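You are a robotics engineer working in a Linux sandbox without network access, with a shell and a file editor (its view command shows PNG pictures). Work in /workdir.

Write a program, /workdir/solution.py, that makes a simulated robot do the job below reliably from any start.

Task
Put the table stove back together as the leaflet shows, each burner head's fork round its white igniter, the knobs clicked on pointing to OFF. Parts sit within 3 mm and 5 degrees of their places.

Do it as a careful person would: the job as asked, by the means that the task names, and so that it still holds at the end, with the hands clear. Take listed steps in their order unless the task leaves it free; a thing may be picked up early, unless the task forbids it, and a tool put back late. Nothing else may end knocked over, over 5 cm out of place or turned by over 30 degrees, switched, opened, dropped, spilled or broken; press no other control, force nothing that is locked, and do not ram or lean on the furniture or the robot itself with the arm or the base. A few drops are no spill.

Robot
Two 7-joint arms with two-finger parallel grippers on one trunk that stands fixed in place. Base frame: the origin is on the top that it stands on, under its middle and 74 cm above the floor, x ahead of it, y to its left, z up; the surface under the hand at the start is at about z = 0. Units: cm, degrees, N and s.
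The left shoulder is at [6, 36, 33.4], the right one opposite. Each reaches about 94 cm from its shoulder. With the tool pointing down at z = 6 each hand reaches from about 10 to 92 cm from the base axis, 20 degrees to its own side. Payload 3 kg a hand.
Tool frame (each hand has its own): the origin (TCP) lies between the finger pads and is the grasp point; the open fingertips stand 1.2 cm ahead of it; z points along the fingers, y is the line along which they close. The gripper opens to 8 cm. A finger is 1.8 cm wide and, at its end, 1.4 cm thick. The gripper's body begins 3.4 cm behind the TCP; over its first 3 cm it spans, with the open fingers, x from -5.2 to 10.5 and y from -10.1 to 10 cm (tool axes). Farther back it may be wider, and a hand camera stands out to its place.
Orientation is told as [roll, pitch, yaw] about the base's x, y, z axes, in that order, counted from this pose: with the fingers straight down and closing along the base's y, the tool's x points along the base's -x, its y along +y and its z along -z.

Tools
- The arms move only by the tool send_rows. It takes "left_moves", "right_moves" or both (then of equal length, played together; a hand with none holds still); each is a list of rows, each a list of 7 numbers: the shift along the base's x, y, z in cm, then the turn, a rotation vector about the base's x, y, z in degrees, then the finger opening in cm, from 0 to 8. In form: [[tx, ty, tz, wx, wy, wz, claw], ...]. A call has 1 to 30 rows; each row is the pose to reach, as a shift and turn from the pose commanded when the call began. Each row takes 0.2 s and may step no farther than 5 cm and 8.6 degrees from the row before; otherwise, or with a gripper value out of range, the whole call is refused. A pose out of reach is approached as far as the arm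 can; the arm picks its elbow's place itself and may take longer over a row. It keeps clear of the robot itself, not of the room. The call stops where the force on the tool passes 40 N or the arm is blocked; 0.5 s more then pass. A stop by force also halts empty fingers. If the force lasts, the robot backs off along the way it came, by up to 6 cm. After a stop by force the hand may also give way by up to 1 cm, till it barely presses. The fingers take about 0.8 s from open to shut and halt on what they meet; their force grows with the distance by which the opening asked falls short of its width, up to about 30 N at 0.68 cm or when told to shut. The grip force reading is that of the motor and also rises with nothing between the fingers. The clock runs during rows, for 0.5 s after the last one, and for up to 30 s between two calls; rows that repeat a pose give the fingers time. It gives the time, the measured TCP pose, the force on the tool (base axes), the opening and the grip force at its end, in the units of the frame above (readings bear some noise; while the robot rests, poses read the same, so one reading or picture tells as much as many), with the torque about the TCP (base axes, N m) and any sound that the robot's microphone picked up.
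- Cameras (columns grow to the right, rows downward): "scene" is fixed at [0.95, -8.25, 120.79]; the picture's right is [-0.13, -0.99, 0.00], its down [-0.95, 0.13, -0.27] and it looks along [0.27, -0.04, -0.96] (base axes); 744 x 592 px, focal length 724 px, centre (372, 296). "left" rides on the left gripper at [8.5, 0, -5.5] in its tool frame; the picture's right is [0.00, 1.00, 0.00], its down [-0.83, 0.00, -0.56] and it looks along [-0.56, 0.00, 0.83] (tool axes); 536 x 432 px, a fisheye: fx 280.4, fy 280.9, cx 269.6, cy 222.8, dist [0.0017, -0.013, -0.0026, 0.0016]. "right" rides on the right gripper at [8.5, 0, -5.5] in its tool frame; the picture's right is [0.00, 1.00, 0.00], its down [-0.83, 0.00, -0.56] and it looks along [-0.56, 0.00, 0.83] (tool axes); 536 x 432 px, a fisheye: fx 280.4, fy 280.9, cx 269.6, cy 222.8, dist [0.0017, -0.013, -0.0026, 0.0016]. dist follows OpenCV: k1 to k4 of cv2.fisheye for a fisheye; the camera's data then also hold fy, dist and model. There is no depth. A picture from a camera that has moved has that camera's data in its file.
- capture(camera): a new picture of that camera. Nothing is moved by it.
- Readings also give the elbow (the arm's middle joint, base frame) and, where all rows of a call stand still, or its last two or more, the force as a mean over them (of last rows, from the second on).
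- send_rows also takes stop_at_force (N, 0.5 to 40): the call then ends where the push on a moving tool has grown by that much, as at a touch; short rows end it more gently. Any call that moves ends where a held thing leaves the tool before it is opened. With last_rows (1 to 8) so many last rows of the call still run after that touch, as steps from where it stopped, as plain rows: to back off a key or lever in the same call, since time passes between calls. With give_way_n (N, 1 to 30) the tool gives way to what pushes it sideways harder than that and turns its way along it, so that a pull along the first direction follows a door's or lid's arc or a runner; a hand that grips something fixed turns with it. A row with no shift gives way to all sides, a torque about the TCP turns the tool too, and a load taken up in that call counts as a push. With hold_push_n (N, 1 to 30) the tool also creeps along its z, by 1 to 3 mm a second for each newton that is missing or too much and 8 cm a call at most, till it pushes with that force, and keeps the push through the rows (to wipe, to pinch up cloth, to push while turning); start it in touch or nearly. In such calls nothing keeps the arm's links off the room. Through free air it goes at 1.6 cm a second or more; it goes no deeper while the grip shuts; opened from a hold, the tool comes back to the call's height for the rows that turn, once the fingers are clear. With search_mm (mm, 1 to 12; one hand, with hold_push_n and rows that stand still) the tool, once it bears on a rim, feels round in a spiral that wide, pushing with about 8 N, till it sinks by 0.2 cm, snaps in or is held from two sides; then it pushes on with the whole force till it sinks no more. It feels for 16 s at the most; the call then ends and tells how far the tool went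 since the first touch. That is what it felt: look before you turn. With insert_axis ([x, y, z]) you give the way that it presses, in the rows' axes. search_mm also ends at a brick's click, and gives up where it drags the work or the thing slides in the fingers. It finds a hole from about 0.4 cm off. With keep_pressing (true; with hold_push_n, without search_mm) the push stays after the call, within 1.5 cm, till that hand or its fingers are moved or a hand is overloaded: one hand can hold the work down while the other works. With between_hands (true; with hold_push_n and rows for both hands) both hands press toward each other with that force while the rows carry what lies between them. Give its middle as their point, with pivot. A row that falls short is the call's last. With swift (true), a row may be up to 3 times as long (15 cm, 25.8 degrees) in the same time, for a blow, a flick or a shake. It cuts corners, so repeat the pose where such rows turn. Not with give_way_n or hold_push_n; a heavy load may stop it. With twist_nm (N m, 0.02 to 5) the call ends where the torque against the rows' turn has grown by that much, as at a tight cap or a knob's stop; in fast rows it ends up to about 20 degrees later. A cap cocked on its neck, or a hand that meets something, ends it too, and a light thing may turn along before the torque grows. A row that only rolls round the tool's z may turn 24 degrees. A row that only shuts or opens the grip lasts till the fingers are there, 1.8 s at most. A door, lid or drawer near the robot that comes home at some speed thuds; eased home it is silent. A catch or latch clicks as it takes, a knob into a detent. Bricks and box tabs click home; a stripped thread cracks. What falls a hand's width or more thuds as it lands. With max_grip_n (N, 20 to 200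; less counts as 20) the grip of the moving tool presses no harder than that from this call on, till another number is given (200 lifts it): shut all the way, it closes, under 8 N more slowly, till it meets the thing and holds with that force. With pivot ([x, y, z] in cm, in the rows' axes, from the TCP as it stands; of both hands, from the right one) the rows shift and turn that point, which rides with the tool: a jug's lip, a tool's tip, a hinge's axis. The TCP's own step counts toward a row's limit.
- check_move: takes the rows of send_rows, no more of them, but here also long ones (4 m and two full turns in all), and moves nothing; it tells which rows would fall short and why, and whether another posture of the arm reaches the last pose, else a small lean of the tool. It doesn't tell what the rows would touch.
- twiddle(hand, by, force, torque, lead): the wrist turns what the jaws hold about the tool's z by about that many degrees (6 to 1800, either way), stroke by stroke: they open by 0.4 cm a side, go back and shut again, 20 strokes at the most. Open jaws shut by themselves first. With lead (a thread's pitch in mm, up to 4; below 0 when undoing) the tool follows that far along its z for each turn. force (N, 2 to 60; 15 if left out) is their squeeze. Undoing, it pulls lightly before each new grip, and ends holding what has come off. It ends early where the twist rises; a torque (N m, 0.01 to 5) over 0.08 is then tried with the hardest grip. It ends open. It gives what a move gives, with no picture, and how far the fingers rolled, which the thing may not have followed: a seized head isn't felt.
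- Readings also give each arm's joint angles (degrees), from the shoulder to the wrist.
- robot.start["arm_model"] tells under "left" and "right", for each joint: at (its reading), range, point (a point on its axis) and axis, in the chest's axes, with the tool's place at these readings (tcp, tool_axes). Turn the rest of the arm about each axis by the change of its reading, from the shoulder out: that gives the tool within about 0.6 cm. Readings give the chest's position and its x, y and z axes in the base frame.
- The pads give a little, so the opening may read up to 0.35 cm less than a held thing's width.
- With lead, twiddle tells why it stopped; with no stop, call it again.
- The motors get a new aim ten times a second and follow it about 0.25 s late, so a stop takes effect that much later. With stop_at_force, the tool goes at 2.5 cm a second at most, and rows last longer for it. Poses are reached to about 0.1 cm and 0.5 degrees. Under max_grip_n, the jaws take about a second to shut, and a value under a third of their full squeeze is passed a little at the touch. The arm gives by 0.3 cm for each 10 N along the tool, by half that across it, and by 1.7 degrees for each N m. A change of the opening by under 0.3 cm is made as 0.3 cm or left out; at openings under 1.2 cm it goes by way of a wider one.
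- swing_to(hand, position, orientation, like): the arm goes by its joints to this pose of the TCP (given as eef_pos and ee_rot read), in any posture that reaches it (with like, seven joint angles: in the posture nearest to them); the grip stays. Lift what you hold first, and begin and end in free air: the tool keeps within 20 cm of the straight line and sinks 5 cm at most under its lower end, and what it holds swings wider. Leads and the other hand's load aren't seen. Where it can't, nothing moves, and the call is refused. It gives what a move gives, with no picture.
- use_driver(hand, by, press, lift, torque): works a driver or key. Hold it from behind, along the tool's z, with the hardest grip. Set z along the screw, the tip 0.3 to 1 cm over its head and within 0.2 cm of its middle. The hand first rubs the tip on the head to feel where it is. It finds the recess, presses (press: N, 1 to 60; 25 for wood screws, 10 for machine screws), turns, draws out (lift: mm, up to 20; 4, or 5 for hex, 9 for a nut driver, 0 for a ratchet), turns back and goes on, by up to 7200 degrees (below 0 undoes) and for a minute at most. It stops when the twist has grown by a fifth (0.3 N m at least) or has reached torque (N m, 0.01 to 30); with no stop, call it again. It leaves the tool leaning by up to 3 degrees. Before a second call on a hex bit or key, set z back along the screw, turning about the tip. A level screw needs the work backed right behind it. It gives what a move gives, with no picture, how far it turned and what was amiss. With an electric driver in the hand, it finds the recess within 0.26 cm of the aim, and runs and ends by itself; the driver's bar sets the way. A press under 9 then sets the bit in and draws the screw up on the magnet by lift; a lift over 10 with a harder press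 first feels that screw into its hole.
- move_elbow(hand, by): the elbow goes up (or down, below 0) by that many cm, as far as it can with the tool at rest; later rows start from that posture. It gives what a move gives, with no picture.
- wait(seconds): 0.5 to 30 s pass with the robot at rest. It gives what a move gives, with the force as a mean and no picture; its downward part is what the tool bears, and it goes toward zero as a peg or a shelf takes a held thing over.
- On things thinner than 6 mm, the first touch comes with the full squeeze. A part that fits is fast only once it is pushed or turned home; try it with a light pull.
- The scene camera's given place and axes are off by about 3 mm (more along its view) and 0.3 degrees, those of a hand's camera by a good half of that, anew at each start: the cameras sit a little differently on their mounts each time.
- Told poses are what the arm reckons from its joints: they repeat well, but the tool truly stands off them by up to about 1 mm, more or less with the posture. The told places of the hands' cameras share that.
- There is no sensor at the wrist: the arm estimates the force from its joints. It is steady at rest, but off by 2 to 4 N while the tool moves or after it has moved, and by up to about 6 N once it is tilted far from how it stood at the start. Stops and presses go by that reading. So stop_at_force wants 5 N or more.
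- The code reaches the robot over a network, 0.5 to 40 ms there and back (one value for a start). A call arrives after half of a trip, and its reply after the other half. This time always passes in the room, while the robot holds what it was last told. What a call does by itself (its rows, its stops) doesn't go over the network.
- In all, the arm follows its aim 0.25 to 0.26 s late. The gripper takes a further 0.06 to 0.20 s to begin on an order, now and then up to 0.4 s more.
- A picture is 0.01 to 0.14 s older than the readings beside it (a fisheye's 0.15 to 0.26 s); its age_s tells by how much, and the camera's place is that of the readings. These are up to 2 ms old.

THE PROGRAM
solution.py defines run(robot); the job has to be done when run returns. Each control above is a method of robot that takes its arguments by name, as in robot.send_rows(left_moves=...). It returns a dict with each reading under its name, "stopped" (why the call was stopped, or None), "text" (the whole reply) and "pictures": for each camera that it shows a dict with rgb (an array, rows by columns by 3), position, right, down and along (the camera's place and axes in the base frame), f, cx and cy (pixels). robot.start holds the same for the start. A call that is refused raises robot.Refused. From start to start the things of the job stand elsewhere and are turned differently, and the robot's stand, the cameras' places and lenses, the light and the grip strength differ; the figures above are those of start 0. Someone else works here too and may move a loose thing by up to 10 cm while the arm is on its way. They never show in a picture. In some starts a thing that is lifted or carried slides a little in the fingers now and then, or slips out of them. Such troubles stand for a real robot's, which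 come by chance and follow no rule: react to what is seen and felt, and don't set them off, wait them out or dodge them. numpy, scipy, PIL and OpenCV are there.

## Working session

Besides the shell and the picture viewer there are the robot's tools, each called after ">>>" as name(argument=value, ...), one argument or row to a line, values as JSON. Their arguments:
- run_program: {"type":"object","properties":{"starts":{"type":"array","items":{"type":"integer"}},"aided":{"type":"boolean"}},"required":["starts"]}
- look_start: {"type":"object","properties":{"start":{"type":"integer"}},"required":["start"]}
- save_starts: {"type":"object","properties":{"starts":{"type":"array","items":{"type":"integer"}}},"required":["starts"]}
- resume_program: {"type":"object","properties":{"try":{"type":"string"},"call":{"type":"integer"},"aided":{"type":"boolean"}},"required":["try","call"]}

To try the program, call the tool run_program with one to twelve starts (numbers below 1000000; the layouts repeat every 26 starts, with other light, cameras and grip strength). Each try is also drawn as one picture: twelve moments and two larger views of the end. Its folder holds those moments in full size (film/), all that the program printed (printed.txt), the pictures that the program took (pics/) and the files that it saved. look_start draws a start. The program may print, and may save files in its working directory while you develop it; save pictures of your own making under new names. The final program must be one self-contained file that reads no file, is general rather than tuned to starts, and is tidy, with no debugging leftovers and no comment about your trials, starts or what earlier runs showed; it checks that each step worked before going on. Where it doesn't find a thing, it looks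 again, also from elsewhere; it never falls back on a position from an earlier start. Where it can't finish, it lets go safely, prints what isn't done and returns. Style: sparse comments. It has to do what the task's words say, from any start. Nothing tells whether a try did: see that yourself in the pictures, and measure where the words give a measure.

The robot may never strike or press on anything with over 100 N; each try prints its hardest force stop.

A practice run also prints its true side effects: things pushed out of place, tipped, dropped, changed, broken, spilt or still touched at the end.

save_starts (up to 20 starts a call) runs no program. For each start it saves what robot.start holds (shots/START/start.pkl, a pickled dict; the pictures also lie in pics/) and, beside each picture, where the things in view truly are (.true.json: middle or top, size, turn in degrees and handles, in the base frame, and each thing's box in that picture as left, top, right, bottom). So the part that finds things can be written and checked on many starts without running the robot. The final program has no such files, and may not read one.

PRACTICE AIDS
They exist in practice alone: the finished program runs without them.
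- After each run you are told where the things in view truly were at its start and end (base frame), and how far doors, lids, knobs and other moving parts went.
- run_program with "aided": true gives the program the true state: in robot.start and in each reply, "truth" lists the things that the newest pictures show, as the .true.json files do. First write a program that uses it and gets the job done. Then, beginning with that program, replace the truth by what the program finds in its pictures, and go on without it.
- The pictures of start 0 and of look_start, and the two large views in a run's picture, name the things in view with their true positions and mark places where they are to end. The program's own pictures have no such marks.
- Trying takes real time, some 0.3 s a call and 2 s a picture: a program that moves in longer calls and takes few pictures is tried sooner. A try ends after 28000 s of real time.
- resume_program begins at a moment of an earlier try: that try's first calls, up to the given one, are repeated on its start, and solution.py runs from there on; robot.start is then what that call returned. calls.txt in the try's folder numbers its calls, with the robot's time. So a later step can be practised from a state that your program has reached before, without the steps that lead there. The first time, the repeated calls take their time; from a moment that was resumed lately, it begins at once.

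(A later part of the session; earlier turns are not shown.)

```bash
cd /workdir/dev && cat p4_hand.py p5_job.py
```

```text
class Hand:
    """One arm with its gripper and camera. hold is the pose of the load in the tool's frame."""

    def __init__(self, job, name):
        self.job, self.robot, self.name = job, job.robot, name
        self.arm = Arm(job.robot.start, name)
        self.claw, self.load, self.grip, self.hold = min(8.0, self.gap), None, None, None
        self.mount = inverse(self.pose) @ camera_pose(job.robot.start["pictures"][name])

    def reading(self, what):
        return np.array(self.job.reply[self.name + "_" + what], float)

    @property
    def pose(self):
        turn = Rotation.from_euler("xyz", self.reading("ee_rot"), degrees=True)
        return frame(self.reading("eef_pos"), turn.as_matrix()) @ DOWN

    @property
    def q(self):
        return self.reading("joint angles") * self.arm.sign

    @property
    def gap(self):
        return float(self.reading("finger_gap"))

    @property
    def parked(self):
        return np.abs(self.q - PARKED).max() < 6

    def call(self, control, **arguments):
        try:
            self.job.reply = getattr(self.robot, control)(**arguments)
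        except self.robot.Refused as reason:
            raise Refusal(f"the {self.name} arm refused a move: {reason}")
        stopped = self.job.reply["stopped"]
        if self.load and ("left the tool" in (stopped or "") or self.gap < self.grip.width / 2 - 0.2):
            part, self.load = self.load, None
            part.lose(self.pose @ self.hold)
            raise Trouble(f"the {part.name} slipped out of the fingers")
        return stopped

    def swing(self, q, halvings=4):
        """Go to a posture by the joints. A swing that is refused is halved, a short one is made by rows."""
        tool = self.arm.tool(q)
        turn = Rotation.from_matrix((tool @ DOWN)[:3, :3]).as_euler("xyz", degrees=True)
        try:
            stopped = self.call("swing_to", hand=self.name, position=tool[:3, 3].tolist(), orientation=turn.tolist(),
                                like=(q * self.arm.sign).tolist())
        except Refusal:
            if np.abs(q - self.q).max() > 25 and halvings:
                for stop in ((self.q + q) / 2, q):
                    self.swing(stop, halvings - 1)
                return
            stopped = self.move(tool, 2)
        if stopped or norm((self.pose - tool)[:3, 3]) > 1.5:
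            raise Trouble(f"the {self.name} arm was stopped on its way")

    def move(self, target, step=1.0, **options):
        """Go straight to a pose; tells why the move was stopped, if it was."""
        now = self.pose
        change = np.concatenate([target[:3, 3] - now[:3, 3], turn_vector(target @ inverse(now))])
        n = int(min(30, max(norm(change[:3]) / step, norm(change[3:]) / 4) + 1))
        return self.send([change * (i + 1) / n for i in range(n)], **options)

    def send(self, steps, **options):
        rows = [[*map(float, step), self.claw] for step in steps]
        return self.call("send_rows", **{self.name + "_moves": rows}, **options)

    def fingers(self, opening):
        self.claw = float(opening)
        self.send(np.zeros((3, 6)))

    def look(self):
        self.call("wait", seconds=0.5)
        return View(self.robot.capture(camera=self.name)["pictures"][self.name], self)


# ---------------------------------------------------------------- the job

CRUISE, ROOM_WIDTH = 13.5, 143
HOVERS = [(0, CRUISE), (7, CRUISE), (3, 8), (0, 0)]
LEANS = [(0,), (12, -12), (22, -24), (-36, 6, -6), (-46, 33, -3, 3)]
LOOKOUTS = [(56, -6), (56, -38), (30, -38), (28, -4), (30, 36), (56, 36)]
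ELSEWHERE = [(0, 0), (-7, 7), (6, -3)]
RESTS_ON = {"crown": "head", "cap": "crown", "ring": "support"}


class Job:
    def __init__(self, robot):
        self.robot, self.reply = robot, robot.start
        self.hands = [Hand(self, "right"), Hand(self, "left")]
        self.parts = stove_parts()
        self.stove, self.leaflet, self.walls = None, None, (-52, 66)

    # ---- moving about

    def other(self, hand):
        return self.hands[hand is self.hands[0]]

    def space(self, hand, skip=(), opening=None):
        """The room as it is now or, given an opening, as it will be for that hand with the other one parked."""
        other, fingers = self.other(hand), finger_balls(opening or hand.gap)
        load = hand.load.balls(hand.hold) if hand.load and not opening else np.zeros((0, 4))
        posts = [p.post() for p in self.parts if p.pose is not None and p is not hand.load and p not in skip]
        if self.stove is not None:
            posts += [(*apply(self.stove, pin.middle)[:2], pin.outer, pin.top) for pin in JETS + IGNITERS
                      if not any(norm(p.seat[:2, 3] - pin.middle[:2]) < 4 for p in skip)]
        others = np.vstack([other.arm.balls(PARKED if opening else other.q, finger_balls(8)), other.arm.foot])
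        return Space(hand.arm, others, self.walls, self.stove, self.leaflet, posts, fingers, load)

    def travel(self, hand, q, skip=()):
        if np.abs(q - hand.q).max() < 0.3:
            return
        space = self.space(hand, skip)
        stops = space.route(hand.q, q, 12 if hand.load else 30)
        if stops is None and not hand.load:
            there, back = space.route(hand.q, PARKED, 30), space.route(PARKED, q, 30)
            stops = there and back and there + back
        if stops is None:
            raise Trouble(f"there is no free way for the {hand.name} arm")
        for stop in stops:
            hand.swing(stop)

    def park(self, hand):
        if not hand.parked:
            self.travel(hand, PARKED)

    def look_from(self, hand, pose):
        self.park(self.other(hand))
        if hand.claw < 8:
            hand.fingers(8)
        run, _ = self.space(hand).reach([pose], hand.q)
        if run is not None:
            self.travel(hand, run[0])
        return hand.look()

    # ---- looking

    def screens(self, *but):
        things = [(BODY, self.stove), (SHEET, self.leaflet @ SHEET_LEAN)]
        return things + self.fittings(*but)

    def fittings(self, *but):
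        return [(p.shape, p.pose) for p in self.parts if p.fitted and p not in but]

    def overview(self, dx, dy):
        return [self.look_from(self.hands[y > 0], hand_pose(x + dx, y + dy, 34, 0, -20)) for x, y in LOOKOUTS]

    def look_round(self, place, height):
        """Pictures of a place from up to three sides."""
        sides = []
        for aside, hand in product((0, 7), self.hands):
            near = place + aside * unit(self.stove[:2, 3] - (14, 0) - place)
            poses = [flat(*near, height + aside / 2, yaw) @ hand_pose(-2, 0, 0) for yaw in range(0, 360, 30)]
            poses = [pose for pose in poses if self.space(hand, (), 8).reach([pose])[1] < 12]
            sides.append((min(len(poses), 8) - aside / 2 + 0.5 * (not hand.parked), hand, poses))
        _, hand, poses = max(sides, key=lambda option: option[0])
        return [self.look_from(hand, pose) for pose in poses[::-(-len(poses) // 3) or 1]]

    def explore(self):
        """Find the stove, the room round it and the parts, and align both cameras on the stove."""
        for hand in self.hands:
            self.park(hand)
        for shift in ELSEWHERE:
            views = self.overview(*shift)
            stove, score = find_stove(views[::3], flat(40, -5), (16, 26, 20))
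            if score > 0.45:
                break
        else:
            raise Trouble("the stove is not to be seen")
        self.stove, self.leaflet = stove, find_leaflet(views, stove)
        for hand in self.hands[::-1]:
            side = hand.arm.side
            for rise in (0, 3):
                close = [self.look_from(hand, self.stove @ hand_pose(x, side * y, z + rise, side * yaw))
                         for x, y, z, yaw in ((-3, 0, 24, 0), (2, 4, 17, -90), (2, -4, 17, 90))]
                stove, score = align_camera(hand, close, self.stove)
                if score > 0.5:
                    self.stove = stove
                    break
            else:
                raise Trouble(f"the {hand.name} camera does not show the stove clearly")
        self.take_stock(views)
        places = [p.pose[1, 3] - p.radius - 1 for p in self.parts if p.pose is not None]
        wall = find_wall(views[1:3], min(places + [-48]))
        self.walls = wall, max(self.walls[1], wall + ROOM_WIDTH)

    def take_stock(self, views):
        loose = [p for p in self.parts if not p.fitted]
        found = find_parts(views, loose, self.screens())
        for part in loose:
            part.pose = found[part][0] if part in found else None

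    def known(self, but):
        return [(p.shape, p.pose) for p in self.parts if p.pose is not None and p is not but]

    def examine(self, part, rims):
        """See from close by whether a part lies with its rim about in one of these poses, and which way up."""
        best = 0.38
        for rim in rims:
            views = [view.wipe(self.known(part)) for view in self.look_round(rim[:2, 3], rim[2, 3] + part.radius + 6.5)]
            pose, score = unravel(views, part, rim, self.stove) if views else (None, 0)
            if score > best:
                part.pose, best = pose, score
            if best > 0.44:
                return

    def rummage(self, part, views, near, far):
        """Look for a part that may lie any way."""
        views = [view.wipe(self.known(part)) for view in views]
        rims = rim_poses(views, part, near, far, self.stove, self.leaflet) if views else []
        seat = self.stove @ part.seat @ part.middle
        self.examine(part, rims + [seat] * int(norm(seat[:2, 3] - near) < 4))

    def seek(self, part):
        """Look for a part where it fell, then all over the table; tells whether it is found."""
        if part.fell is not None:
            self.rummage(part, self.look_round(part.fell, 22), part.fell, 9)
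        for shift in ELSEWHERE:
            if part.pose is not None:
                break
            views = self.overview(*shift)
            stove, score = find_stove(views[::3], self.stove, (11, 11, 16))
            if score > 0.45 and apart(stove, self.stove) > 1:
                self.shift_stove(stove)
            self.take_stock(views)
            if part.pose is None:
                self.rummage(part, views, self.stove[:2, 3] - (8, 0) if part.fell is None else part.fell, 20)
            elif part.fell is not None:
                self.examine(part, [part.pose @ part.middle])
        return part.pose is not None

    def shift_stove(self, pose):
        for part in self.parts:
            if part.fitted:
                part.pose = pose @ inverse(self.stove) @ part.pose
        self.stove = pose

    def locate(self, hand, part, close):
        """Look at a part that is about to be taken; tells whether it lies as it was thought to."""
        view, before, screens = hand.look(), part.pose, self.screens(part)
        if not close and Trace(view, part.shape, before, screens).share < 0.4:
            return True
        if tilt_of(before) > 2:
            pose, score = settle(view, part, before, (0.15, 0.15, 0.1, 2, 2, 2), screens)
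        elif close:
            start = search(view, part.shape, before, 0.4, screens)
            pose, score = refine([view], part.shape, before, (0.1, 0.1, 0, 0, 0, 1.5), screens, start)
        else:
            pose, score = match(view, part, before, 1.8, screens)
        if score < 0.3:
            part.pose = None
            raise Trouble(f"the {part.name} is no longer where it was")
        part.pose = pose
        return apart(pose, before) < 1 and abs(wrap(yaw_of(pose) - yaw_of(before))) < 12

    def inspect(self, hand, view):
        """See how the load sits in the fingers."""
        pose, score = settle(view, hand.load, view.tool, (0.35, 0.08, 0.3, 4, 12, 4), tail=hand.hold)
        if score < 0.42:
            raise Trouble(f"the {hand.load.name} does not show in the fingers")
        hand.hold = inverse(view.tool) @ pose

    def sight_stove(self, view, screens):
        start = search(view, STOVE, self.stove, 0.6, screens)
        pose, score = refine([view], STOVE, self.stove, (0.12, 0.12, 0, 0, 0, 0.12), screens, start)
        if score < 0.3:
            raise Trouble("the stove is not where it was")
        self.shift_stove(pose)

    def sight(self, hand, view):
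        """See where the load belongs: on the stove, but centred on what it will rest on."""
        part, held = hand.load, [(hand.load.shape, view.tool @ hand.hold)]
        self.sight_stove(view, self.fittings() + held)
        seat = self.stove @ part.seat
        for base in self.stack(part.seat):
            if base.kind == RESTS_ON.get(part.kind):
                pose, score = refine([view], base.shape, base.pose, (0.08, 0.08, 0, 0, 0, 1), self.fittings(base) + held)
                base.pose = pose if score > 0.4 else base.pose
                seat[:2, 3] += 0.75 * (base.pose - seat)[:2, 3]
        return seat

    def verify(self, part, view):
        """See whether a part that has been let go sits in its place."""
        self.sight_stove(view, self.fittings(part) + [(part.shape, part.pose)])
        seat = self.stove @ part.seat
        seat = seat @ flat(0, 0, 0, yaw_of(part.pose) - yaw_of(seat) - self.twist(part, part.pose))
        part.pose, score = settle(view, part, seat, (0.2, 0.2, 0.15, 4, 4, 3), self.fittings(part))
        if score < 0.33:
            part.lose(seat)
        if part.pose is None or not self.accept(part):
            raise Trouble(f"the {part.name} does not sit right")

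    def accept(self, part):
        """Count a part as fitted if it sits in its place."""
        seat, pose = self.stove @ part.seat, part.pose
        play = 10 if part.kind in ("pan", "head") else 4.5  # once they are down, the igniter holds these in line
        if (apart(pose, seat) < 0.26 and -0.4 < pose[2, 3] - seat[2, 3] < 0.2 and tilt_of(pose) < 4
                and abs(self.twist(part, pose)) < play):
            part.pose, part.fitted = flat(*pose[:2, 3], seat[2, 3], yaw_of(pose)), True
        return part.fitted

    def twist(self, part, pose):
        return wrap(yaw_of(pose) - yaw_of(self.stove @ part.seat), part.period) if part.period else 0

    # ---- planning

    def stack(self, place):
        """The fitted parts at a place on the stove."""
        return [p for p in self.parts if p.fitted and apart(p.seat, place) < 3]

    def around(self, part):
        """The part and what it lies on or against."""
        x, y, radius, _ = part.post()
        posts = {p: p.post() for p in self.parts if p.pose is not None}
        return [p for p, post in posts.items() if np.hypot(post[0] - x, post[1] - y) < post[2] + radius - 0.3]

    def gets_at(self, part, grip, lean, around):
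        """Whether the open fingers can come straight down on a part."""
        points = apply(part.pose @ grip.tool(lean), finger_points(grip.opening))
        things = [(p.shape, p.pose) for p in around] + [(STOVE + SPINDLES, self.stove)]
        return points[:, 2].min() > -0.05 and not blocked(points, points + 9 * UP, things, 0.02).any()

    def pick_poses(self, part, tool, ahead=0, height=CRUISE):
        down = part.pose @ tool
        above = part.post()[3] + 0.7 + TIP - down[2, 3]
        return [flat(ahead, 0, max(height - part.pose[2, 3], 6.5)) @ down, raised(down, max(above, 1.5)), down]

    def pick_run(self, hand, part, grip, lean):
        """The postures that bring the fingers down to a part, and their cost."""
        around = self.around(part)
        if not self.gets_at(part, grip, lean, around):
            return None, np.inf
        space = self.space(hand, around, grip.opening)
        for i, hover in enumerate(HOVERS if part.pose[0, 3] < 28 else HOVERS[:1]):
            run, cost = space.reach(self.pick_poses(part, grip.tool(lean), *hover), hand.q)
            if run is not None:
                break
        return run, cost + 2 * i

    def place_poses(self, part, seat, tool):
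        down = seat @ tool
        aside = unit((seat - down)[:2, 3]) * (part.radius + 1.5) * (part.kind == "pan")
        return [flat(*aside, 6.5) @ down, raised(down, 2.6), down]

    def place_run(self, hand, part, grip, tool, near=None):
        """The best turn of the part about its seat, the postures that bring it there, and their cost."""
        space = self.space(hand, [part] + self.stack(part.seat), grip.opening)
        if part.period:
            yaws = np.arange(0, 360, part.period)
        else:
            yaws = np.arange(0, 360, 90 if part.kind == "ring" else 30) - yaw_of(tool @ DOWN)
        options = [(yaw, *space.reach(self.place_poses(part, self.stove @ part.seat @ flat(0, 0, 0, yaw), tool), near))
                   for yaw in yaws]
        return min(options, key=lambda option: option[2])

    def plan(self, part, failed):
        """The hand, grip and lean that suit both where the part lies and where it belongs."""
        best, least, grips = None, np.inf, part.grips + part.righting_grips()
        for level, leans in enumerate(LEANS):
            for hand, lean in product(self.hands, leans):
                placing = {}
                for grip in grips:
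                    down = part.pose @ grip.tool(lean)
                    cost = grip.drawback + 1.5 * level + 0.5 * hand.parked
                    tried = [pose for by, pose in failed if by is hand and apart(pose, down) < 5]
                    cost += len(tried) + 5 ** sum(norm(turn_vector(inverse(pose) @ down)) < 25 for pose in tried) - 1
                    if cost < least and grip.drawback >= DETOUR:
                        cost += self.release(hand, part, grip.tool(lean))[0] / 4
                    if cost < least:
                        cost += self.pick_run(hand, part, grip, lean)[1]
                    if cost < least and grip.drawback < DETOUR:
                        key = grip.site, grip.angle % (part.period or 1)
                        if key not in placing:
                            placing[key] = self.place_run(hand, part, grip, grip.tool(lean))[2]
                        cost += min(placing[key], DETOUR)
                    if cost < least:
                        best, least = (hand, grip, lean), cost
            if least < 7 + level:
                break
        if best is None:
            part.lose(part.pose)
            raise Trouble(f"there is no way to grip the {part.name}")
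        return best

    def release(self, hand, part, tool):
        """The cost of the best pose to let a part go in, and that pose: upright, or tipped so that it falls upright."""
        balls, options = hand.arm.links[6], [(np.inf, np.eye(4))]
        for tip in range(-75, 76, 5):
            pose = nudge(np.append((0, 0, 0), tip * tool[:3, 1]))
            rest, clear = -part.bottom(pose), 0.6 - (apply(pose @ tool, balls[:, :3])[:, 2] - balls[:, 3]).min()
            if tilt_of(pose @ tool @ DOWN) < 89:
                options.append(((tip / 20) ** 4 + 10 * max(0, clear - rest), raised(pose, max(rest, clear))))
        return min(options, key=lambda option: option[0])

    def free_spots(self, part):
        """Places on the table with room for a part and the gripper, the best first."""
        spots = grid((20, 2), (44, 2)) + (38, 0)
        x, y, _ = apply(inverse(self.stove), np.pad(spots, ((0, 0), (0, 1)))).T
        posts = np.array([p.post() for p in self.parts if p.pose is not None and p is not part]
                         + [(0, 0, 10, 0)] + [(*hand.arm.shoulder[:2], 14, 0) for hand in self.hands])
        room = np.minimum((norm(spots[:, None] - posts[:, :2]) - posts[:, 2]).min(1), spots[:, 1] - self.walls[0] - 5)
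        room = np.minimum(room, outside(-x - STOVE_X, abs(y) - STOVE_Y - 3) - 1) - part.radius
        order = np.argsort(0.08 * norm(spots - self.stove[:2, 3]) + 0.04 * norm(spots - part.pose[:2, 3]) - room.clip(max=8))
        return spots[order[room[order] > 0.5]]

    # ---- handling

    def pick(self, part, hand, grip, lean):
        """Take a part up; gives False if it lies otherwise than was planned for."""
        tool, skip = grip.tool(lean), self.around(part)
        self.park(self.other(hand))
        hand.fingers(grip.opening)
        for close in (False, True):
            run, _ = self.pick_run(hand, part, grip, lean)
            if run is None:
                return False
            if not close or np.abs(run[0] - hand.q).max() > 8:
                self.travel(hand, run[0])
            if close:
                self.travel(hand, run[1], skip)
            if not self.locate(hand, part, close):
                return False
        hover, above, down = self.pick_poses(part, tool)
        hand.move(above)
        touched = hand.move(down, 0.3, stop_at_force=8)
        if norm((hand.pose - down)[:3, 3]) > 0.3:
            raise Trouble(f"the fingers did not get down to the {part.name}")
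        if touched:
            hand.move(raised(hand.pose, 0.08))
        hand.fingers(0)
        if abs(hand.gap + 0.15 - grip.width) > 0.45:
            hand.fingers(grip.opening)
            raise Trouble(f"the fingers missed the {part.name}")
        hand.load, hand.grip, hand.hold = part, grip, inverse(hand.pose) @ part.pose
        if hand.move(raised(hand.pose, 3), 0.5):
            raise Trouble(f"the {part.name} did not come up")
        self.travel(hand, run[0], skip)
        self.inspect(hand, hand.look())
        if tilt_of(hand.pose @ hand.hold) > tilt_of(part.pose) + 20:
            raise Trouble(f"the {part.name} hangs askew")
        return True

    def let_go(self, hand, opening):
        part, hand.load = hand.load, None
        part.pose = hand.pose @ hand.hold
        hand.fingers(opening)
        hand.move(raised(hand.pose, 7), 1.2)

    def lower(self, hand, down):
        """Lower the load till it touches; tells how far above the pose down the hand stays."""
        hand.move(raised(down, -0.5), 0.15, stop_at_force=6)
        return hand.pose[2, 3] - down[2, 3]

    def click(self, hand, down, high):
        """Push a knob home on its spindle; tells whether it clicked."""
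        heard = self.reply["text"]
        if high > 0.5:
            hand.send(np.zeros((3, 6)), hold_push_n=14, search_mm=3, insert_axis=[0, 0, -1])
            heard += self.reply["text"]
        for force in (20, 30):
            if "snap" not in heard and hand.pose[2, 3] - down[2, 3] < 0.5:
                hand.move(raised(hand.pose, -1.6), 0.1, stop_at_force=force)
                heard += self.reply["text"]
        return "snap" in heard

    def place(self, hand, part):
        skip = self.stack(part.seat)
        for _ in range(3):
            yaw, run, _ = self.place_run(hand, part, hand.grip, inverse(hand.hold), hand.q)
            if run is None or hand.grip.drawback >= DETOUR:
                raise Trouble(f"the {part.name} has to be taken another way")
            self.travel(hand, run[0])
            view = hand.look()
            self.inspect(hand, view)
            seat, hold = self.sight(hand, view) @ flat(0, 0, 0, yaw), hand.hold
            hand.move(raised(seat, 2.6) @ inverse(hold), 1.5)
            self.inspect(hand, hand.look())
            down = seat @ inverse(hand.hold)
            hand.move(raised(down, 2.4))
            high = self.lower(hand, down)
            if self.click(hand, down, high) if part.kind == "knob" else high < 0.3:
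                self.let_go(hand, max(1.6, hand.grip.width + 0.8))
                return self.verify(part, hand.look())
            hand.move(raised(down, 4))
            self.inspect(hand, hand.look())
        raise Trouble(f"the {part.name} does not go home")

    def set_down(self, hand, spots):
        """Put the load on one of the spots or, if none is in reach, straight down."""
        part, space = hand.load, self.space(hand, [hand.load], hand.grip.opening)
        pose = self.release(hand, part, inverse(hand.hold))[1]
        for limit, spot in product((8, 20), spots):
            downs = [flat(*spot, 0, yaw) @ pose @ inverse(hand.hold) for yaw in range(0, 360, 30)]
            runs = [space.reach([raised(down, CRUISE), raised(down, 4), down], hand.q) for down in downs]
            (run, cost), down = min(zip(runs, downs), key=lambda option: option[0][1])
            if cost < limit:
                self.travel(hand, run[0])
                self.travel(hand, run[1])
                break
        else:
            down = raised(hand.pose, -part.bottom(hand.pose @ hand.hold))
        hand.move(raised(down, -0.3), 0.3, stop_at_force=6)
        self.let_go(hand, hand.grip.opening)
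        pose = part.pose
        part.lose(pose)
        if tilt_of(pose) < 12 and part.bottom(pose) < 1:
            part.pose = flat(*pose[:2, 3], 0, yaw_of(pose))

    def recover(self):
        """Get both hands empty and clear of the things."""
        for hand in self.hands:
            for spots in (slice(0, 120, 4), slice(30, 200, 6), slice(0)):
                try:
                    if hand.pose[2, 3] < CRUISE + 1:
                        hand.move(raised(hand.pose, CRUISE + 1.5 - hand.pose[2, 3]))
                    if hand.load:
                        self.set_down(hand, self.free_spots(hand.load)[spots])
                    break
                except Trouble as trouble:
                    print(f"Trying again: {trouble}.")

    def fit(self, part):
        failed = []
        for _ in range(12):
            try:
                if part.pose is None and not self.seek(part):
                    break
                if part.kind != "knob" and self.accept(part):
                    return
                hand, grip, lean = self.plan(part, failed)
                failed.append((hand, part.pose @ grip.tool(lean)))
                if self.pick(part, hand, grip, lean):
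                    return self.place(hand, part)
                failed.pop()
            except Trouble as trouble:
                print(f"Trying again: {trouble}.")
                self.recover()
        raise Trouble(f"the {part.name} " + ("is not to be seen" if part.pose is None else "could not be fitted"))

    def assemble(self):
        try:
            self.explore()
            for part in self.parts:
                self.fit(part)
        except Trouble as trouble:
            print(f"Stopping: {trouble}.")
        for hand in self.hands:
            try:
                self.park(hand)
            except Trouble as trouble:
                print(f"Not parked: {trouble}.")
        left = [part.name for part in self.parts if not part.fitted]
        print("Not done: " + ", ".join(left) + "." if left else "The stove is together.")


def run(robot):
    Job(robot).assemble()
```

```bash
cd /workdir/dev && cat p3_arm.py dbg.py ed.py inj2.py stats.py
```

```text
# ---------------------------------------------------------------- arms and room

UPPER, FORE, CRANK, WRIST, HAND = 31.6, 38.4, 8.25, 8.8, 20.7
PARKED = np.array([0, -35, 0, 125, 0, 90, 0.0])
JOINT_WEIGHT = np.array([1.0, 1.3, 0.8, 1.0, 0.5, 0.6, 0.25])

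# Balls (x, y, z, radius) that cover each link of the right arm; the left arm is its mirror image.
FOOT = [(0, 0, -28.5, 8.7), (0, 0, -24.8, 8.7), (0, 0, -21.1, 8.7), (-8, 3, -30, 6.5), (-8, -3, -30, 6.5)]
LINKS = [
    [(0, 0, -16, 5.8), (0, -1, -11, 5.8), (0, -4, -5, 5.8), (0, -7.4, 0, 5.6), (0, -2, 0, 5.6)],
    [(0, 7.4, 0, 5.6), (0, 2, 0, 5.6), (0, 4, 6, 5.8), (0, 1, 12, 5.8), (0, 0, 18, 5.7)],
    [(-8.3, 0, -9, 5.7), (-5, 2, -5, 5.8), (0, 5.6, 0, 5.6), (0, 1, 0, 5.6)],
    [(0, -5.6, 0, 5.6), (-4, -2, 5, 5.8), (-8.3, 0, 10, 5.7)],
    [(0, 0, -23, 5.7), (0, 4, -18, 5), (0, 7.5, -13, 3.5), (0, 8.5, -7, 3.9), (0, 8.3, 0, 4.9), (0, 4, 0, 4.9)],
    [(0, -1, 0, 4.9), (-4.5, 0, 0, 4.8), (-8.8, 0, -4, 4.6), (-8.8, 0, 1, 4.6)],
    [(0, 0, -15, 4.7), (0, 0, -12, 4.6), (0, 7, -12, 3), (0, -7, -12, 3),
     (-3.9, 0, -5.2, 1.6), (-3.9, 0, -7.4, 1.6), (9.1, 0, -6.6, 1.9), (5.5, 0, -8, 1.3)]
    + [(x, y, -4.7, 1.1) for x in (0.9, -0.9) for y in (9, -9)]
    + [(0, y * far, z, r) for y in np.linspace(-1, 1, 7) for far, z, r in ((7.7, -5.8, 2.45), (7.3, -9, 2.8))],
]
MAST = np.array([(0, 0, 2.5, 5.0), (0, 0, 9.5, 3.4), (-5, 0, 10, 3.5), (-9, 0, 10, 3.5), (-14, 0, 90, 12)]
                + [(3.6 - 0.27 * z, 0, z, 2.8) for z in range(14, 84, 5)])


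def finger_balls(gap):
    return np.array([(x, side * (gap / 2 + y), z, r) for side in (1, -1)
                     for x, y, z, r in ((0.3, 0.7, 0, 0.8), (-0.3, 0.7, 0, 0.8), (0, 1.1, -0.9, 1.15), (0, 2, -2.4, 1.4))])


def ball_gaps(a, b):
    """Distances between the surfaces of balls a (..., n, 4) and b (..., m, 4)."""
    p, q = a[..., :3], b[..., :3]
    square = dot(p, p)[..., :, None] + dot(q, q)[..., None, :] - 2 * p @ np.swapaxes(q, -1, -2)
    return np.sqrt(np.maximum(square, 0)) - a[..., :, None, 3] - b[..., None, :, 3]


def outside(*excess):
    """Signed distance from a body, given by how far a point lies beyond each pair of its faces."""
    e = np.stack(np.broadcast_arrays(*excess), -1)
    return norm(np.maximum(e, 0)) + np.minimum(e.max(-1), 0)


class Arm:
    """Kinematics. Postures q are in the right arm's sense of turning; q * sign are the readings."""

    def __init__(self, start, name):
        model = start["arm_model"][name]
        self.name = name
        self.shoulder = np.add(model["point"][0], start["chest position"])
        self.side = np.sign(self.shoulder[1])
        self.sign = np.where(np.arange(7) % 2, 1.0, np.sign(model["axis"][0][2]))
        limits = np.sort(np.array(model["range"]) * self.sign[:, None], 1)
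        self.low, self.high = limits[:, 0] + 2, limits[:, 1] - 2
        self.links = [np.array(link, float) * (1, -self.side, 1, 1) for link in LINKS]
        self.foot = np.array(FOOT, float) + np.append(self.shoulder, 0)

    def chain(self, q):
        turns = [about(2, q[..., 0])]
        for i in range(1, 7):
            turns.append(turns[-1] @ about(2 - i % 2, q[..., i]))
        elbow = self.shoulder + turns[2] @ (CRANK, 0, UPPER)
        wrist = elbow + turns[3] @ (-CRANK, 0, FORE)
        tool = wrist + turns[5] @ (-WRIST, 0, HAND)
        return [self.shoulder + 0 * elbow] * 2 + [elbow, elbow, wrist, wrist, tool], turns

    def tool(self, q):
        places, turns = self.chain(q)
        return frame(places[6], turns[6])

    def balls(self, q, extra):
        places, turns = self.chain(q)
        out = []
        for place, turn, link in zip(places, turns, self.links[:6] + [np.vstack([self.links[6], extra])]):
            p = place[..., None, :] + link[:, :3] @ np.swapaxes(turn, -1, -2)
            out.append(np.concatenate([p, np.broadcast_to(link[:, 3:], p.shape[:-1] + (1,))], -1))
        return np.concatenate(out, -2)

    def postures(self, pose, step=2.0):
        """All postures that reach a pose, the last joint being stepped through its range."""
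        def angle(a, b, axis):
            return np.arctan2(dot(np.cross(a, b), axis), dot(a, b))

        last = np.arange(self.low[6] + 0.01, self.high[6], step)
        sixth = pose[:3, :3] @ about(2, -last)
        z, axis6 = pose[:3, 2], sixth[:, :, 1]
        d = pose[:3, 3] - HAND * z + WRIST * sixth[:, :, 0] - self.shoulder
        l1, l2 = np.hypot(UPPER, CRANK), np.hypot(FORE, CRANK)
        found = []
        with np.errstate(invalid="ignore", divide="ignore"):
            bend = (np.arccos((dot(d, d) - l1 ** 2 - l2 ** 2) / (2 * l1 * l2))
                    + np.arctan2(CRANK, UPPER) + np.arctan2(CRANK, FORE))[:, None]
            rise = np.arctan2(CRANK + FORE * np.sin(bend) - CRANK * np.cos(bend),
                              UPPER + FORE * np.cos(bend) + CRANK * np.sin(bend))
            d = unit(d)
            across = axis6 - dot(axis6, d)[:, None] * d
            c = (dot(axis6, d) / norm(across))[:, None] / np.tan(bend - rise)
            for way in (1, -1):
                n = c * unit(across) + way * np.sqrt(1 - c * c) * np.cross(d, unit(across))
                upper = np.cos(rise) * d + np.sin(rise) * n
                fore = np.cos(bend - rise) * d - np.sin(bend - rise) * n
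                axis4 = np.cross(n, d)
                for lean in (1, -1):
                    first = np.arctan2(lean * upper[:, 1], lean * upper[:, 0])
                    axis2 = np.stack([-np.sin(first), np.cos(first), 0 * first], 1)
                    found.append(np.degrees(np.stack(
                        [first, lean * np.arccos(upper[:, 2]), angle(axis2, axis4, upper), bend[:, 0],
                         angle(axis4, axis6, fore), angle(fore, z, axis6), np.radians(last)], 1)))
            q = np.concatenate(found)
            return q[((q > self.low) & (q < self.high)).all(1)]

    def awkwardness(self, q):
        slack = np.minimum(q - self.low, self.high - q)
        return (((np.maximum(0, 1 - slack / (12, 12, 12, 5, 12, 12, 15))) ** 2).sum(-1) * 2
                + (q[..., 2] / 60) ** 2 + np.abs(q[..., 4]) / 90 + (np.maximum(0, 50 - q[..., 3]) / 12) ** 2)


class Space:
    """What one arm, with its fingers and its load, has to keep clear of."""
    LEAST = (2.0, 2.0, 0.3, 0.8, 0.3, 0.3)
    ROOMY = (1.7, 1.7, 1.2, 1.2, 1.2, 1.2)

    def __init__(self, arm, others, walls, stove, leaflet, posts, fingers, load):
        self.arm, self.walls, self.stove, self.leaflet = arm, walls, stove, leaflet
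        self.others, self.extra = np.vstack([MAST, others]), np.vstack([fingers, load])
        self.posts = np.array(list(posts) + [(0, 0, 1, 0)], float)
        self.ends = np.cumsum([len(link) for link in arm.links] + [len(fingers)])

    def clearances(self, q):
        """Room to spare: of the hand from its own shoulder, of the arm and of the load from the rest of the robot,
        and from the walls, the stove and the parts."""
        balls = self.arm.balls(q, self.extra)
        moving, hand = balls[..., self.ends[0]:, :], balls[..., self.ends[3] + 2:, :]
        body, load = balls[..., self.ends[3] + 2:self.ends[6], :], self.ends[7] - self.ends[3] - 2
        own = np.minimum(ball_gaps(hand, balls[..., :self.ends[1], :]).min(-1), ball_gaps(hand, self.arm.foot).min(-1))
        robot = ball_gaps(moving, self.others).min(-1)
        carried = np.minimum(own, robot[..., -own.shape[-1]:])[..., load:].min(-1, initial=99)
        own, robot = own[..., :load].min(-1), robot[..., :self.ends[7] - self.ends[0]].min(-1)
        x, y, z, r = np.moveaxis(moving, -1, 0)
        back = np.inf if self.leaflet is None else self.leaflet[0, 3] + 19.5
        walls = (np.minimum(np.minimum(y - self.walls[0], self.walls[1] - y), back - x) - r).min(-1)
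        x, y, z, r = np.moveaxis(hand, -1, 0)
        posts = outside(np.hypot(x[..., None] - self.posts[:, 0], y[..., None] - self.posts[:, 1]) - self.posts[:, 2],
                        z[..., None] - self.posts[:, 3])
        mast_plate = outside(x - 7.3, abs(y) - 2.6, abs(z - 9.7) - 0.95)
        things = np.minimum((np.minimum(posts.min(-1), mast_plate) - r).min(-1), (body[..., 2] - body[..., 3]).min(-1))
        if self.stove is None:
            stove = (z - r - 18).min(-1)
        else:
            x, y, z = np.moveaxis(apply(inverse(self.stove), hand[..., :3]), -1, 0)
            box = outside(abs(x) - STOVE_X, abs(y) - STOVE_Y, z - TOP)
            x, y, z = np.moveaxis(apply(inverse(self.leaflet), hand[..., :3]), -1, 0)
            leaflet = outside((0.51 * z - x - 0.8) / 1.12, abs(y) - 21.8, z - 27)
            stove = (np.minimum(box, leaflet) - r).min(-1)
        return np.stack([own, robot, carried, walls, stove, things], -1) - self.LEAST

    def cost(self, q):
        room = self.clearances(q)
        tight = np.maximum(0, 1 - room / (2.5, 2.5, 1.2, 2.5, 1.2, 1.2)) ** 2 @ (14, 14, 2, 2, 2, 2)
        return np.where(room.min(-1) > 0, self.arm.awkwardness(q) + tight, np.inf)

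    def reach(self, poses, near=None):
        """The best run of like postures through neighbouring poses, and its cost."""
        runs, total = None, 0.0
        for pose in poses[::-1]:
            q = self.arm.postures(pose)
            if not len(q):
                return None, np.inf
            if runs is None:
                awkward = self.arm.awkwardness(q)
                q = q[awkward < awkward.min() + 8]
                runs = q[::len(q) // 60 + 1, None]
            else:
                jump = norm((runs[:, :1] - q) * JOINT_WEIGHT)
                runs = np.concatenate([q[jump.argmin(1), None], runs], 1)
                total = total + np.where(jump.min(1) < 30, (jump.min(1) / 30) ** 2, np.inf)
            total = total + self.cost(runs[:, 0]) / len(poses)
            runs, total = runs[np.isfinite(total)], total[np.isfinite(total)]
            if not len(runs):
                return None, np.inf
        if near is not None:
            total = total + norm((runs[:, 0] - near) * JOINT_WEIGHT) / 60
        return runs[total.argmin()], total.min()

    def passable(self, a, b, least, lean, floor):
        q = np.linspace(a, b, int(np.abs(b - a).max() / 1.5) + 2)
        places, turns = self.arm.chain(q)
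        height = places[6][:, 2]
        return ((self.clearances(q) > least).all() and -turns[6][:, 2, 2].max() > np.cos(np.radians(lean))
                and height.min() > max(floor, height[[0, -1]].min() - 3) and height.max() < height[[0, -1]].max() + 4)

    def relax(self, path, cruise):
        """Pull a path taut, clear of everything, with the tool upright and near the cruising height."""
        def faults(q):
            places, turns = self.arm.chain(q)
            high = places[6][..., 2:] - cruise[:, None]
            return np.concatenate([np.maximum(0, 2.5 - self.clearances(q)) * 12, turns[6][..., :2, 2] * 45,
                                   np.minimum(0.8 * high, 4 * high)], -1)

        def energy(p):
            return (faults(p[1:-1]) ** 2).sum() + ((np.diff(p, axis=0) * JOINT_WEIGHT) ** 2).sum()

        n = len(path) - 2
        spring = np.kron(2 * np.eye(n) - np.eye(n, k=1) - np.eye(n, k=-1), np.diag(JOINT_WEIGHT ** 2))
        damping, best = 0.3, energy(path)
        for _ in range(30):
            f = faults(path[1:-1] + np.vstack([np.zeros(7), 0.2 * np.eye(7)])[:, None])
            slope = np.moveaxis(f[1:] - f[0], 0, 1) / 0.2
            pull = (slope @ f[0][..., None])[..., 0] - np.diff(path, 2, axis=0) * JOINT_WEIGHT ** 2
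            stiff = spring.copy()
            for i in range(n):
                stiff[7 * i:7 * i + 7, 7 * i:7 * i + 7] += slope[i] @ slope[i].T
            trial = path.copy()
            trial[1:-1] -= np.linalg.solve(stiff + damping * np.eye(7 * n), pull.ravel()).reshape(n, 7)
            trial[1:-1] = np.clip(trial[1:-1], self.arm.low, self.arm.high)
            now = energy(trial)
            if 0 <= best - now < 0.002 * best:
                break
            path, best, damping = (trial, now, damping / 2) if now < best else (path, best, damping * 5 + 0.1)
        return path

    def route(self, a, b, lean):
        """Postures to swing through from a to b, or None."""
        ends = self.clearances(np.array([a, b])).min(0)
        tools = [self.arm.tool(a), self.arm.tool(b)]
        lean += max(tilt_of(t @ DOWN) for t in tools)
        roomy, least = np.minimum(ends - 0.3, self.ROOMY), np.minimum(ends - 0.3, 0)
        floor = min(t[2, 3] for t in tools)
        floor -= 3 if floor > 12 else 0.5
        if self.passable(a, b, roomy, lean, floor):
            return [b]
        chance = np.random.default_rng(0)
        n = int(np.clip(np.abs((b - a) * JOINT_WEIGHT).max() / 5, 8, 22))
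        for attempt in range(10):
            via = (a + b) / 2 + chance.normal(size=7) * min(attempt, 4) * (8, 8, 8, 8, 15, 10, 20)
            via = np.clip(via, self.arm.low, self.arm.high)
            path = np.vstack([np.linspace(a, via, n // 2 + 1), np.linspace(via, b, n // 2 + 1)[1:]])
            cruise = np.linspace(tools[0][2, 3], tools[1][2, 3], len(path))[1:-1] + min(attempt, 4) * 1.5
            path = self.relax(path, cruise)
            allowed = lean + 3 * attempt
            if all(self.passable(p, q, least, allowed, floor) for p, q in zip(path, path[1:])):
                stops, i, room = [], 0, self.clearances(path)
                while i < len(path) - 1:
                    i = next((j for j in range(len(path) - 1, i + 1, -1) if self.passable(
                        path[i], path[j], (room[i:j + 1].min(0) - 0.3).clip(least, self.ROOMY), allowed, floor)), i + 1)
                    stops.append(path[i])
                return stops
        return None




# ======== development trace (not part of the final program)
import pickle, time, traceback, builtins
LOG, TRACE, SHORT, STATE = [], open('trace.txt', 'w'), [], dict(truth=[], job=None, tag='', part=None)
np.set_printoptions(precision=2, suppress=True, linewidth=200)
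def note(*a):
    builtins.print('%6.1f' % STATE['job'].reply['t'], *a, file=TRACE, flush=True)
def print(*a):
    note('>>', *a); SHORT.append('%d ' % STATE['job'].reply['t'] + ' '.join(map(str, a)).replace('Trying again: the ', ''))
def truth_pose(t):
    p = flat(t['centre'][0], t['centre'][1], t['foot_top_z'][0], t['yaw'] + 90)
    return p @ flat(-0.75 * ('table stove' in t['name']), 0)
def versus(part, pose):
    if pose is None: return 'none'
    c = apply(pose, (0.65 * (part.kind == 'head'), 0, part.height / 2))
    T = [t for t in STATE['truth'] if t['name'] == part.name]
    if not T: return 'at %s tilt %.0f' % (c, tilt_of(pose))
    t = min(T, key=lambda t: norm(c - t['centre']))
    return 'err %s yaw %.1f tilt %.1f/%s true %s' % (c - t['centre'], wrap(yaw_of(pose) - t['yaw'] - 90, part.period) if part.period else 0, tilt_of(pose), t['tilt'], t['centre'])
def look(self):
    self.call('wait', seconds=0.5)
    r = self.robot.capture(camera=self.name); pic = dict(r['pictures'][self.name]); v = View(pic, self)
    STATE['truth'] = r.get('truth', []); job = self.job
    pic['png'] = cv2.imencode('.png', pic.pop('rgb'))[1]; v.index = len(LOG)
    LOG.append(dict(tag=[f.name for f in traceback.extract_stack()[-3:-1]], part=STATE['part'], cam=self.name, pic=pic, truth=STATE['truth'], tool=self.pose, gap=self.gap,
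                    t=job.reply['t'], hold=self.hold if self.load else None, mount=self.mount, stove=job.stove, leaflet=job.leaflet, walls=job.walls,
                    parts=[(p.pose, p.fitted) for p in job.parts], q=self.q))
    return v
Hand.look = look
def spy(owner, name, after):
    f = getattr(owner, name) if owner else globals()[name]
    def g(*a, **k):
        t = time.process_time(); r = f(*a, **k); after(r, time.process_time() - t, *a, **k); return r
    setattr(owner, name, g) if owner else globals().__setitem__(name, g)
_call = Hand.call
def call(self, control, **a):
    try:
        return _call(self, control, **a)
    except Refusal as e:
        note('   REFUSED', control, str(e)[:200], self.q.round(), np.round(a.get('like', [0]) * self.arm.sign)); SHORT.append('refused'); raise
    finally:
        r = self.job.reply; s = r['stopped']
        extra = [l for l in r['text'].split('\n') if not l.startswith(('t:', 'left_', 'right_', 'chest', 'head pan', 'truth', 'stopped', 'stops so far')) and 'joints allow' not in l]
        if s or extra: note('    ', control, self.name, self.pose[:3, 3], 'F', r[self.name + '_ft_force'], 'gap', self.gap, '|', s and s.split('): ')[-1][:70], '|', str(extra)[:300])
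Hand.call = call
def caller(): return traceback.extract_stack()[-4].name
spy(None, 'settle', lambda r, dt, v, part, *a, **k: note('  #%d' % v.index, caller(), part.name, '%.2f' % r[1], versus(part, r[0]), 'gap', v.hand.gap))
spy(None, 'match', lambda r, dt, v, part, *a, **k: caller() == 'locate' and note('  #%d' % v.index, 'match', part.name, '%.2f' % r[1], versus(part, r[0])))
def after_refine(r, dt, views, shape, pose, *a, **k):
    if caller() in ('locate', 'sight', 'sight_stove'): d = inverse(pose) @ r[0]; note('  #%d' % views[0].index, caller(), '%.2f' % r[1], 'moved', d[:2, 3], '%.2f' % yaw_of(d))
spy(None, 'refine', after_refine)
spy(None, 'find_stove', lambda r, dt, *a: note('stove', r[0][:2, 3], '%.1f score %.2f cpu %.1f' % (yaw_of(r[0]), r[1], dt)))
spy(None, 'align_camera', lambda r, dt, h, *a: note('align', h.name, r[0][:2, 3], '%.2f score %.2f' % (yaw_of(r[0]), r[1]), h.mount[:3, 3]))
spy(None, 'find_wall', lambda r, dt, *a: note('wall', r, 'leaflet', STATE['job'].leaflet[:2, 3]))
spy(None, 'find_parts', lambda r, dt, *a: note('parts cpu %.0f' % dt, [(p.name[0] + p.kind, v[0][:2, 3].round().tolist(), round(float(v[1]), 2)) for p, v in r.items()]))
spy(None, 'unravel', lambda r, dt, V, part, rim, *a: note('  #%d' % V[0].index, 'unravel', part.name, rim[:3, 3], len(V), '%.2f' % r[1], versus(part, r[0]), 'cpu %.0f' % dt))
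spy(None, 'rim_poses', lambda r, dt, V, part, near, *a: note('  #%d' % V[0].index, 'rims', near, [p[:3, 3] for p in r]))
def after_plan(r, dt, job, part, failed):
    STATE['part'] = part.name; note('PLAN', part.name, part.pose[:3, 3], r[0].name, r[1].angle, np.array(r[1].site), r[2], 'cpu %.1f' % dt)
spy(Job, 'plan', after_plan)
spy(Job, 'lower', lambda r, dt, *a: note('  high %.2f' % r))
spy(Job, 'verify', lambda r, dt, job, part, v: note('FITTED', part.name, (inverse(job.stove @ part.seat) @ part.pose)[:2, 3], '%.1f' % job.twist(part, part.pose)))
def run(robot):
    job = STATE['job'] = Job(robot)
    try:
        job.assemble()
    except Exception:
        note(traceback.format_exc()); SHORT.append('CRASH ' + traceback.format_exc()[-400:])
    finally:
        pickle.dump(LOG, open('log.pkl', 'wb'))
        builtins.print(' | '.join(s for i, s in enumerate(SHORT) if not i or s.split(' ', 1)[-1] != SHORT[i - 1].split(' ', 1)[-1]).replace('Trying again: ', '')[:900])
def sub(f,*pairs):
    f='/workdir/dev/'+f; s=open(f).read()
    for a,b in zip(pairs[::2],pairs[1::2]):
        assert s.count(a)==1,(f,a,s.count(a)); s=s.replace(a,b)
    open(f,'w').write(s)
def between(f,a,b,new):
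    f='/workdir/dev/'+f; s=open(f).read(); i=s.index(a); j=s.index(b,i) if b else len(s)
    open(f,'w').write(s[:i]+new+s[j:])

# ======== fault injection: drop parts on purpose and let the program recover
import types
RNG, DROPS, _place = [], set(), Job.place
def place(job, hand, part):
    if not RNG: RNG.append(np.random.default_rng(int(abs(job.robot.start['pictures']['scene']['position'][0]) * 1e4)))
    rng = RNG[0]
    if part in DROPS or rng.random() > 0.45:
        DROPS.add(part); return _place(job, hand, part)
    DROPS.add(part); small = part.rim.outer < 3.5
    mode = rng.choice(['stove', 'stove', 'edge', 'edge', 'part', 'seat', 'tumble', 'here'] if small else ['stove', 'seat', 'part', 'here'])
    for _ in range(60):
        z, yaw = CRUISE, rng.uniform(0, 360)
        if mode == 'stove': at = apply(job.stove, (rng.uniform(-9 + part.radius / 2, 7), rng.uniform(-15, 15), 0))[:2]
        elif mode == 'edge': at = apply(job.stove, [(-11 + rng.uniform(-2, 1), rng.uniform(-17, 17), 0), (rng.uniform(-9, 7), rng.choice([-1, 1]) * (19 + rng.uniform(-1, 2)), 0)][rng.integers(2)])[:2]
        elif mode == 'part':
            o = rng.choice([p for p in job.parts if p.pose is not None and p is not part]); at = o.pose[:2, 3] + rng.normal(size=2) * 0.5 * max(o.radius, part.radius)
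        elif mode == 'seat': at = (job.stove @ part.seat)[:2, 3] + rng.normal(size=2) * 0.5; z = part.seat[2, 3] + 4
        elif mode == 'here': break
        else: at = job.free_spots(part)[rng.integers(20)]
        pose = flat(*at, z, yaw) @ nudge(np.append((0, 0, 0), inverse(hand.hold)[:3, 1] * (rng.uniform(-80, 80) if mode == 'tumble' else 0)))
        run, cost = job.space(hand).reach([pose @ inverse(hand.hold)], hand.q)
        if cost < 6: job.travel(hand, run[0]); break
    hand.load = None; hand.fingers(min(8, hand.grip.width + 1.5)); part.lose(hand.pose @ hand.hold)
    raise Trouble(f'DROP {mode} {part.name}')
Job.place = place
import re,sys,glob,collections,numpy as np
np.set_printoptions(precision=2,suppress=True,linewidth=200)
D=collections.defaultdict(list); big=[]
for f in sum([sorted(glob.glob(f'/workdir/runs/{p}*/trace.txt')) for p in sys.argv[1:]],[]):
    for l in open(f):
        m=re.search(r'#(\d+) (inspect|verify|match|locate) (.*?) (\d\.\d\d) err \[(.*?)\] yaw (\S+) tilt (\S+)/(\S+)',l)
        if m:
            e=np.array(m[5].split(),float); row=[float(m[4]),np.hypot(*e[:2]),abs(e[2]),abs(float(m[6])),abs(float(m[7])-float(m[8]))]
            D[m[2],m[3]].append(row)
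            if row[1]>.17 or row[2]>.2 or row[3]>3 or row[4]>3.5: big.append(f.split('/')[3]+' '+l.strip()[:120])
for k in sorted(D):
    a=np.array(D[k]); print(k,len(a),'score min/med %.2f %.2f'%(a[:,0].min(),np.median(a[:,0])),'med',np.median(a[:,1:],0),'p90',np.percentile(a[:,1:],90,axis=0))
print('\n'.join(big[:int(60)]))
```

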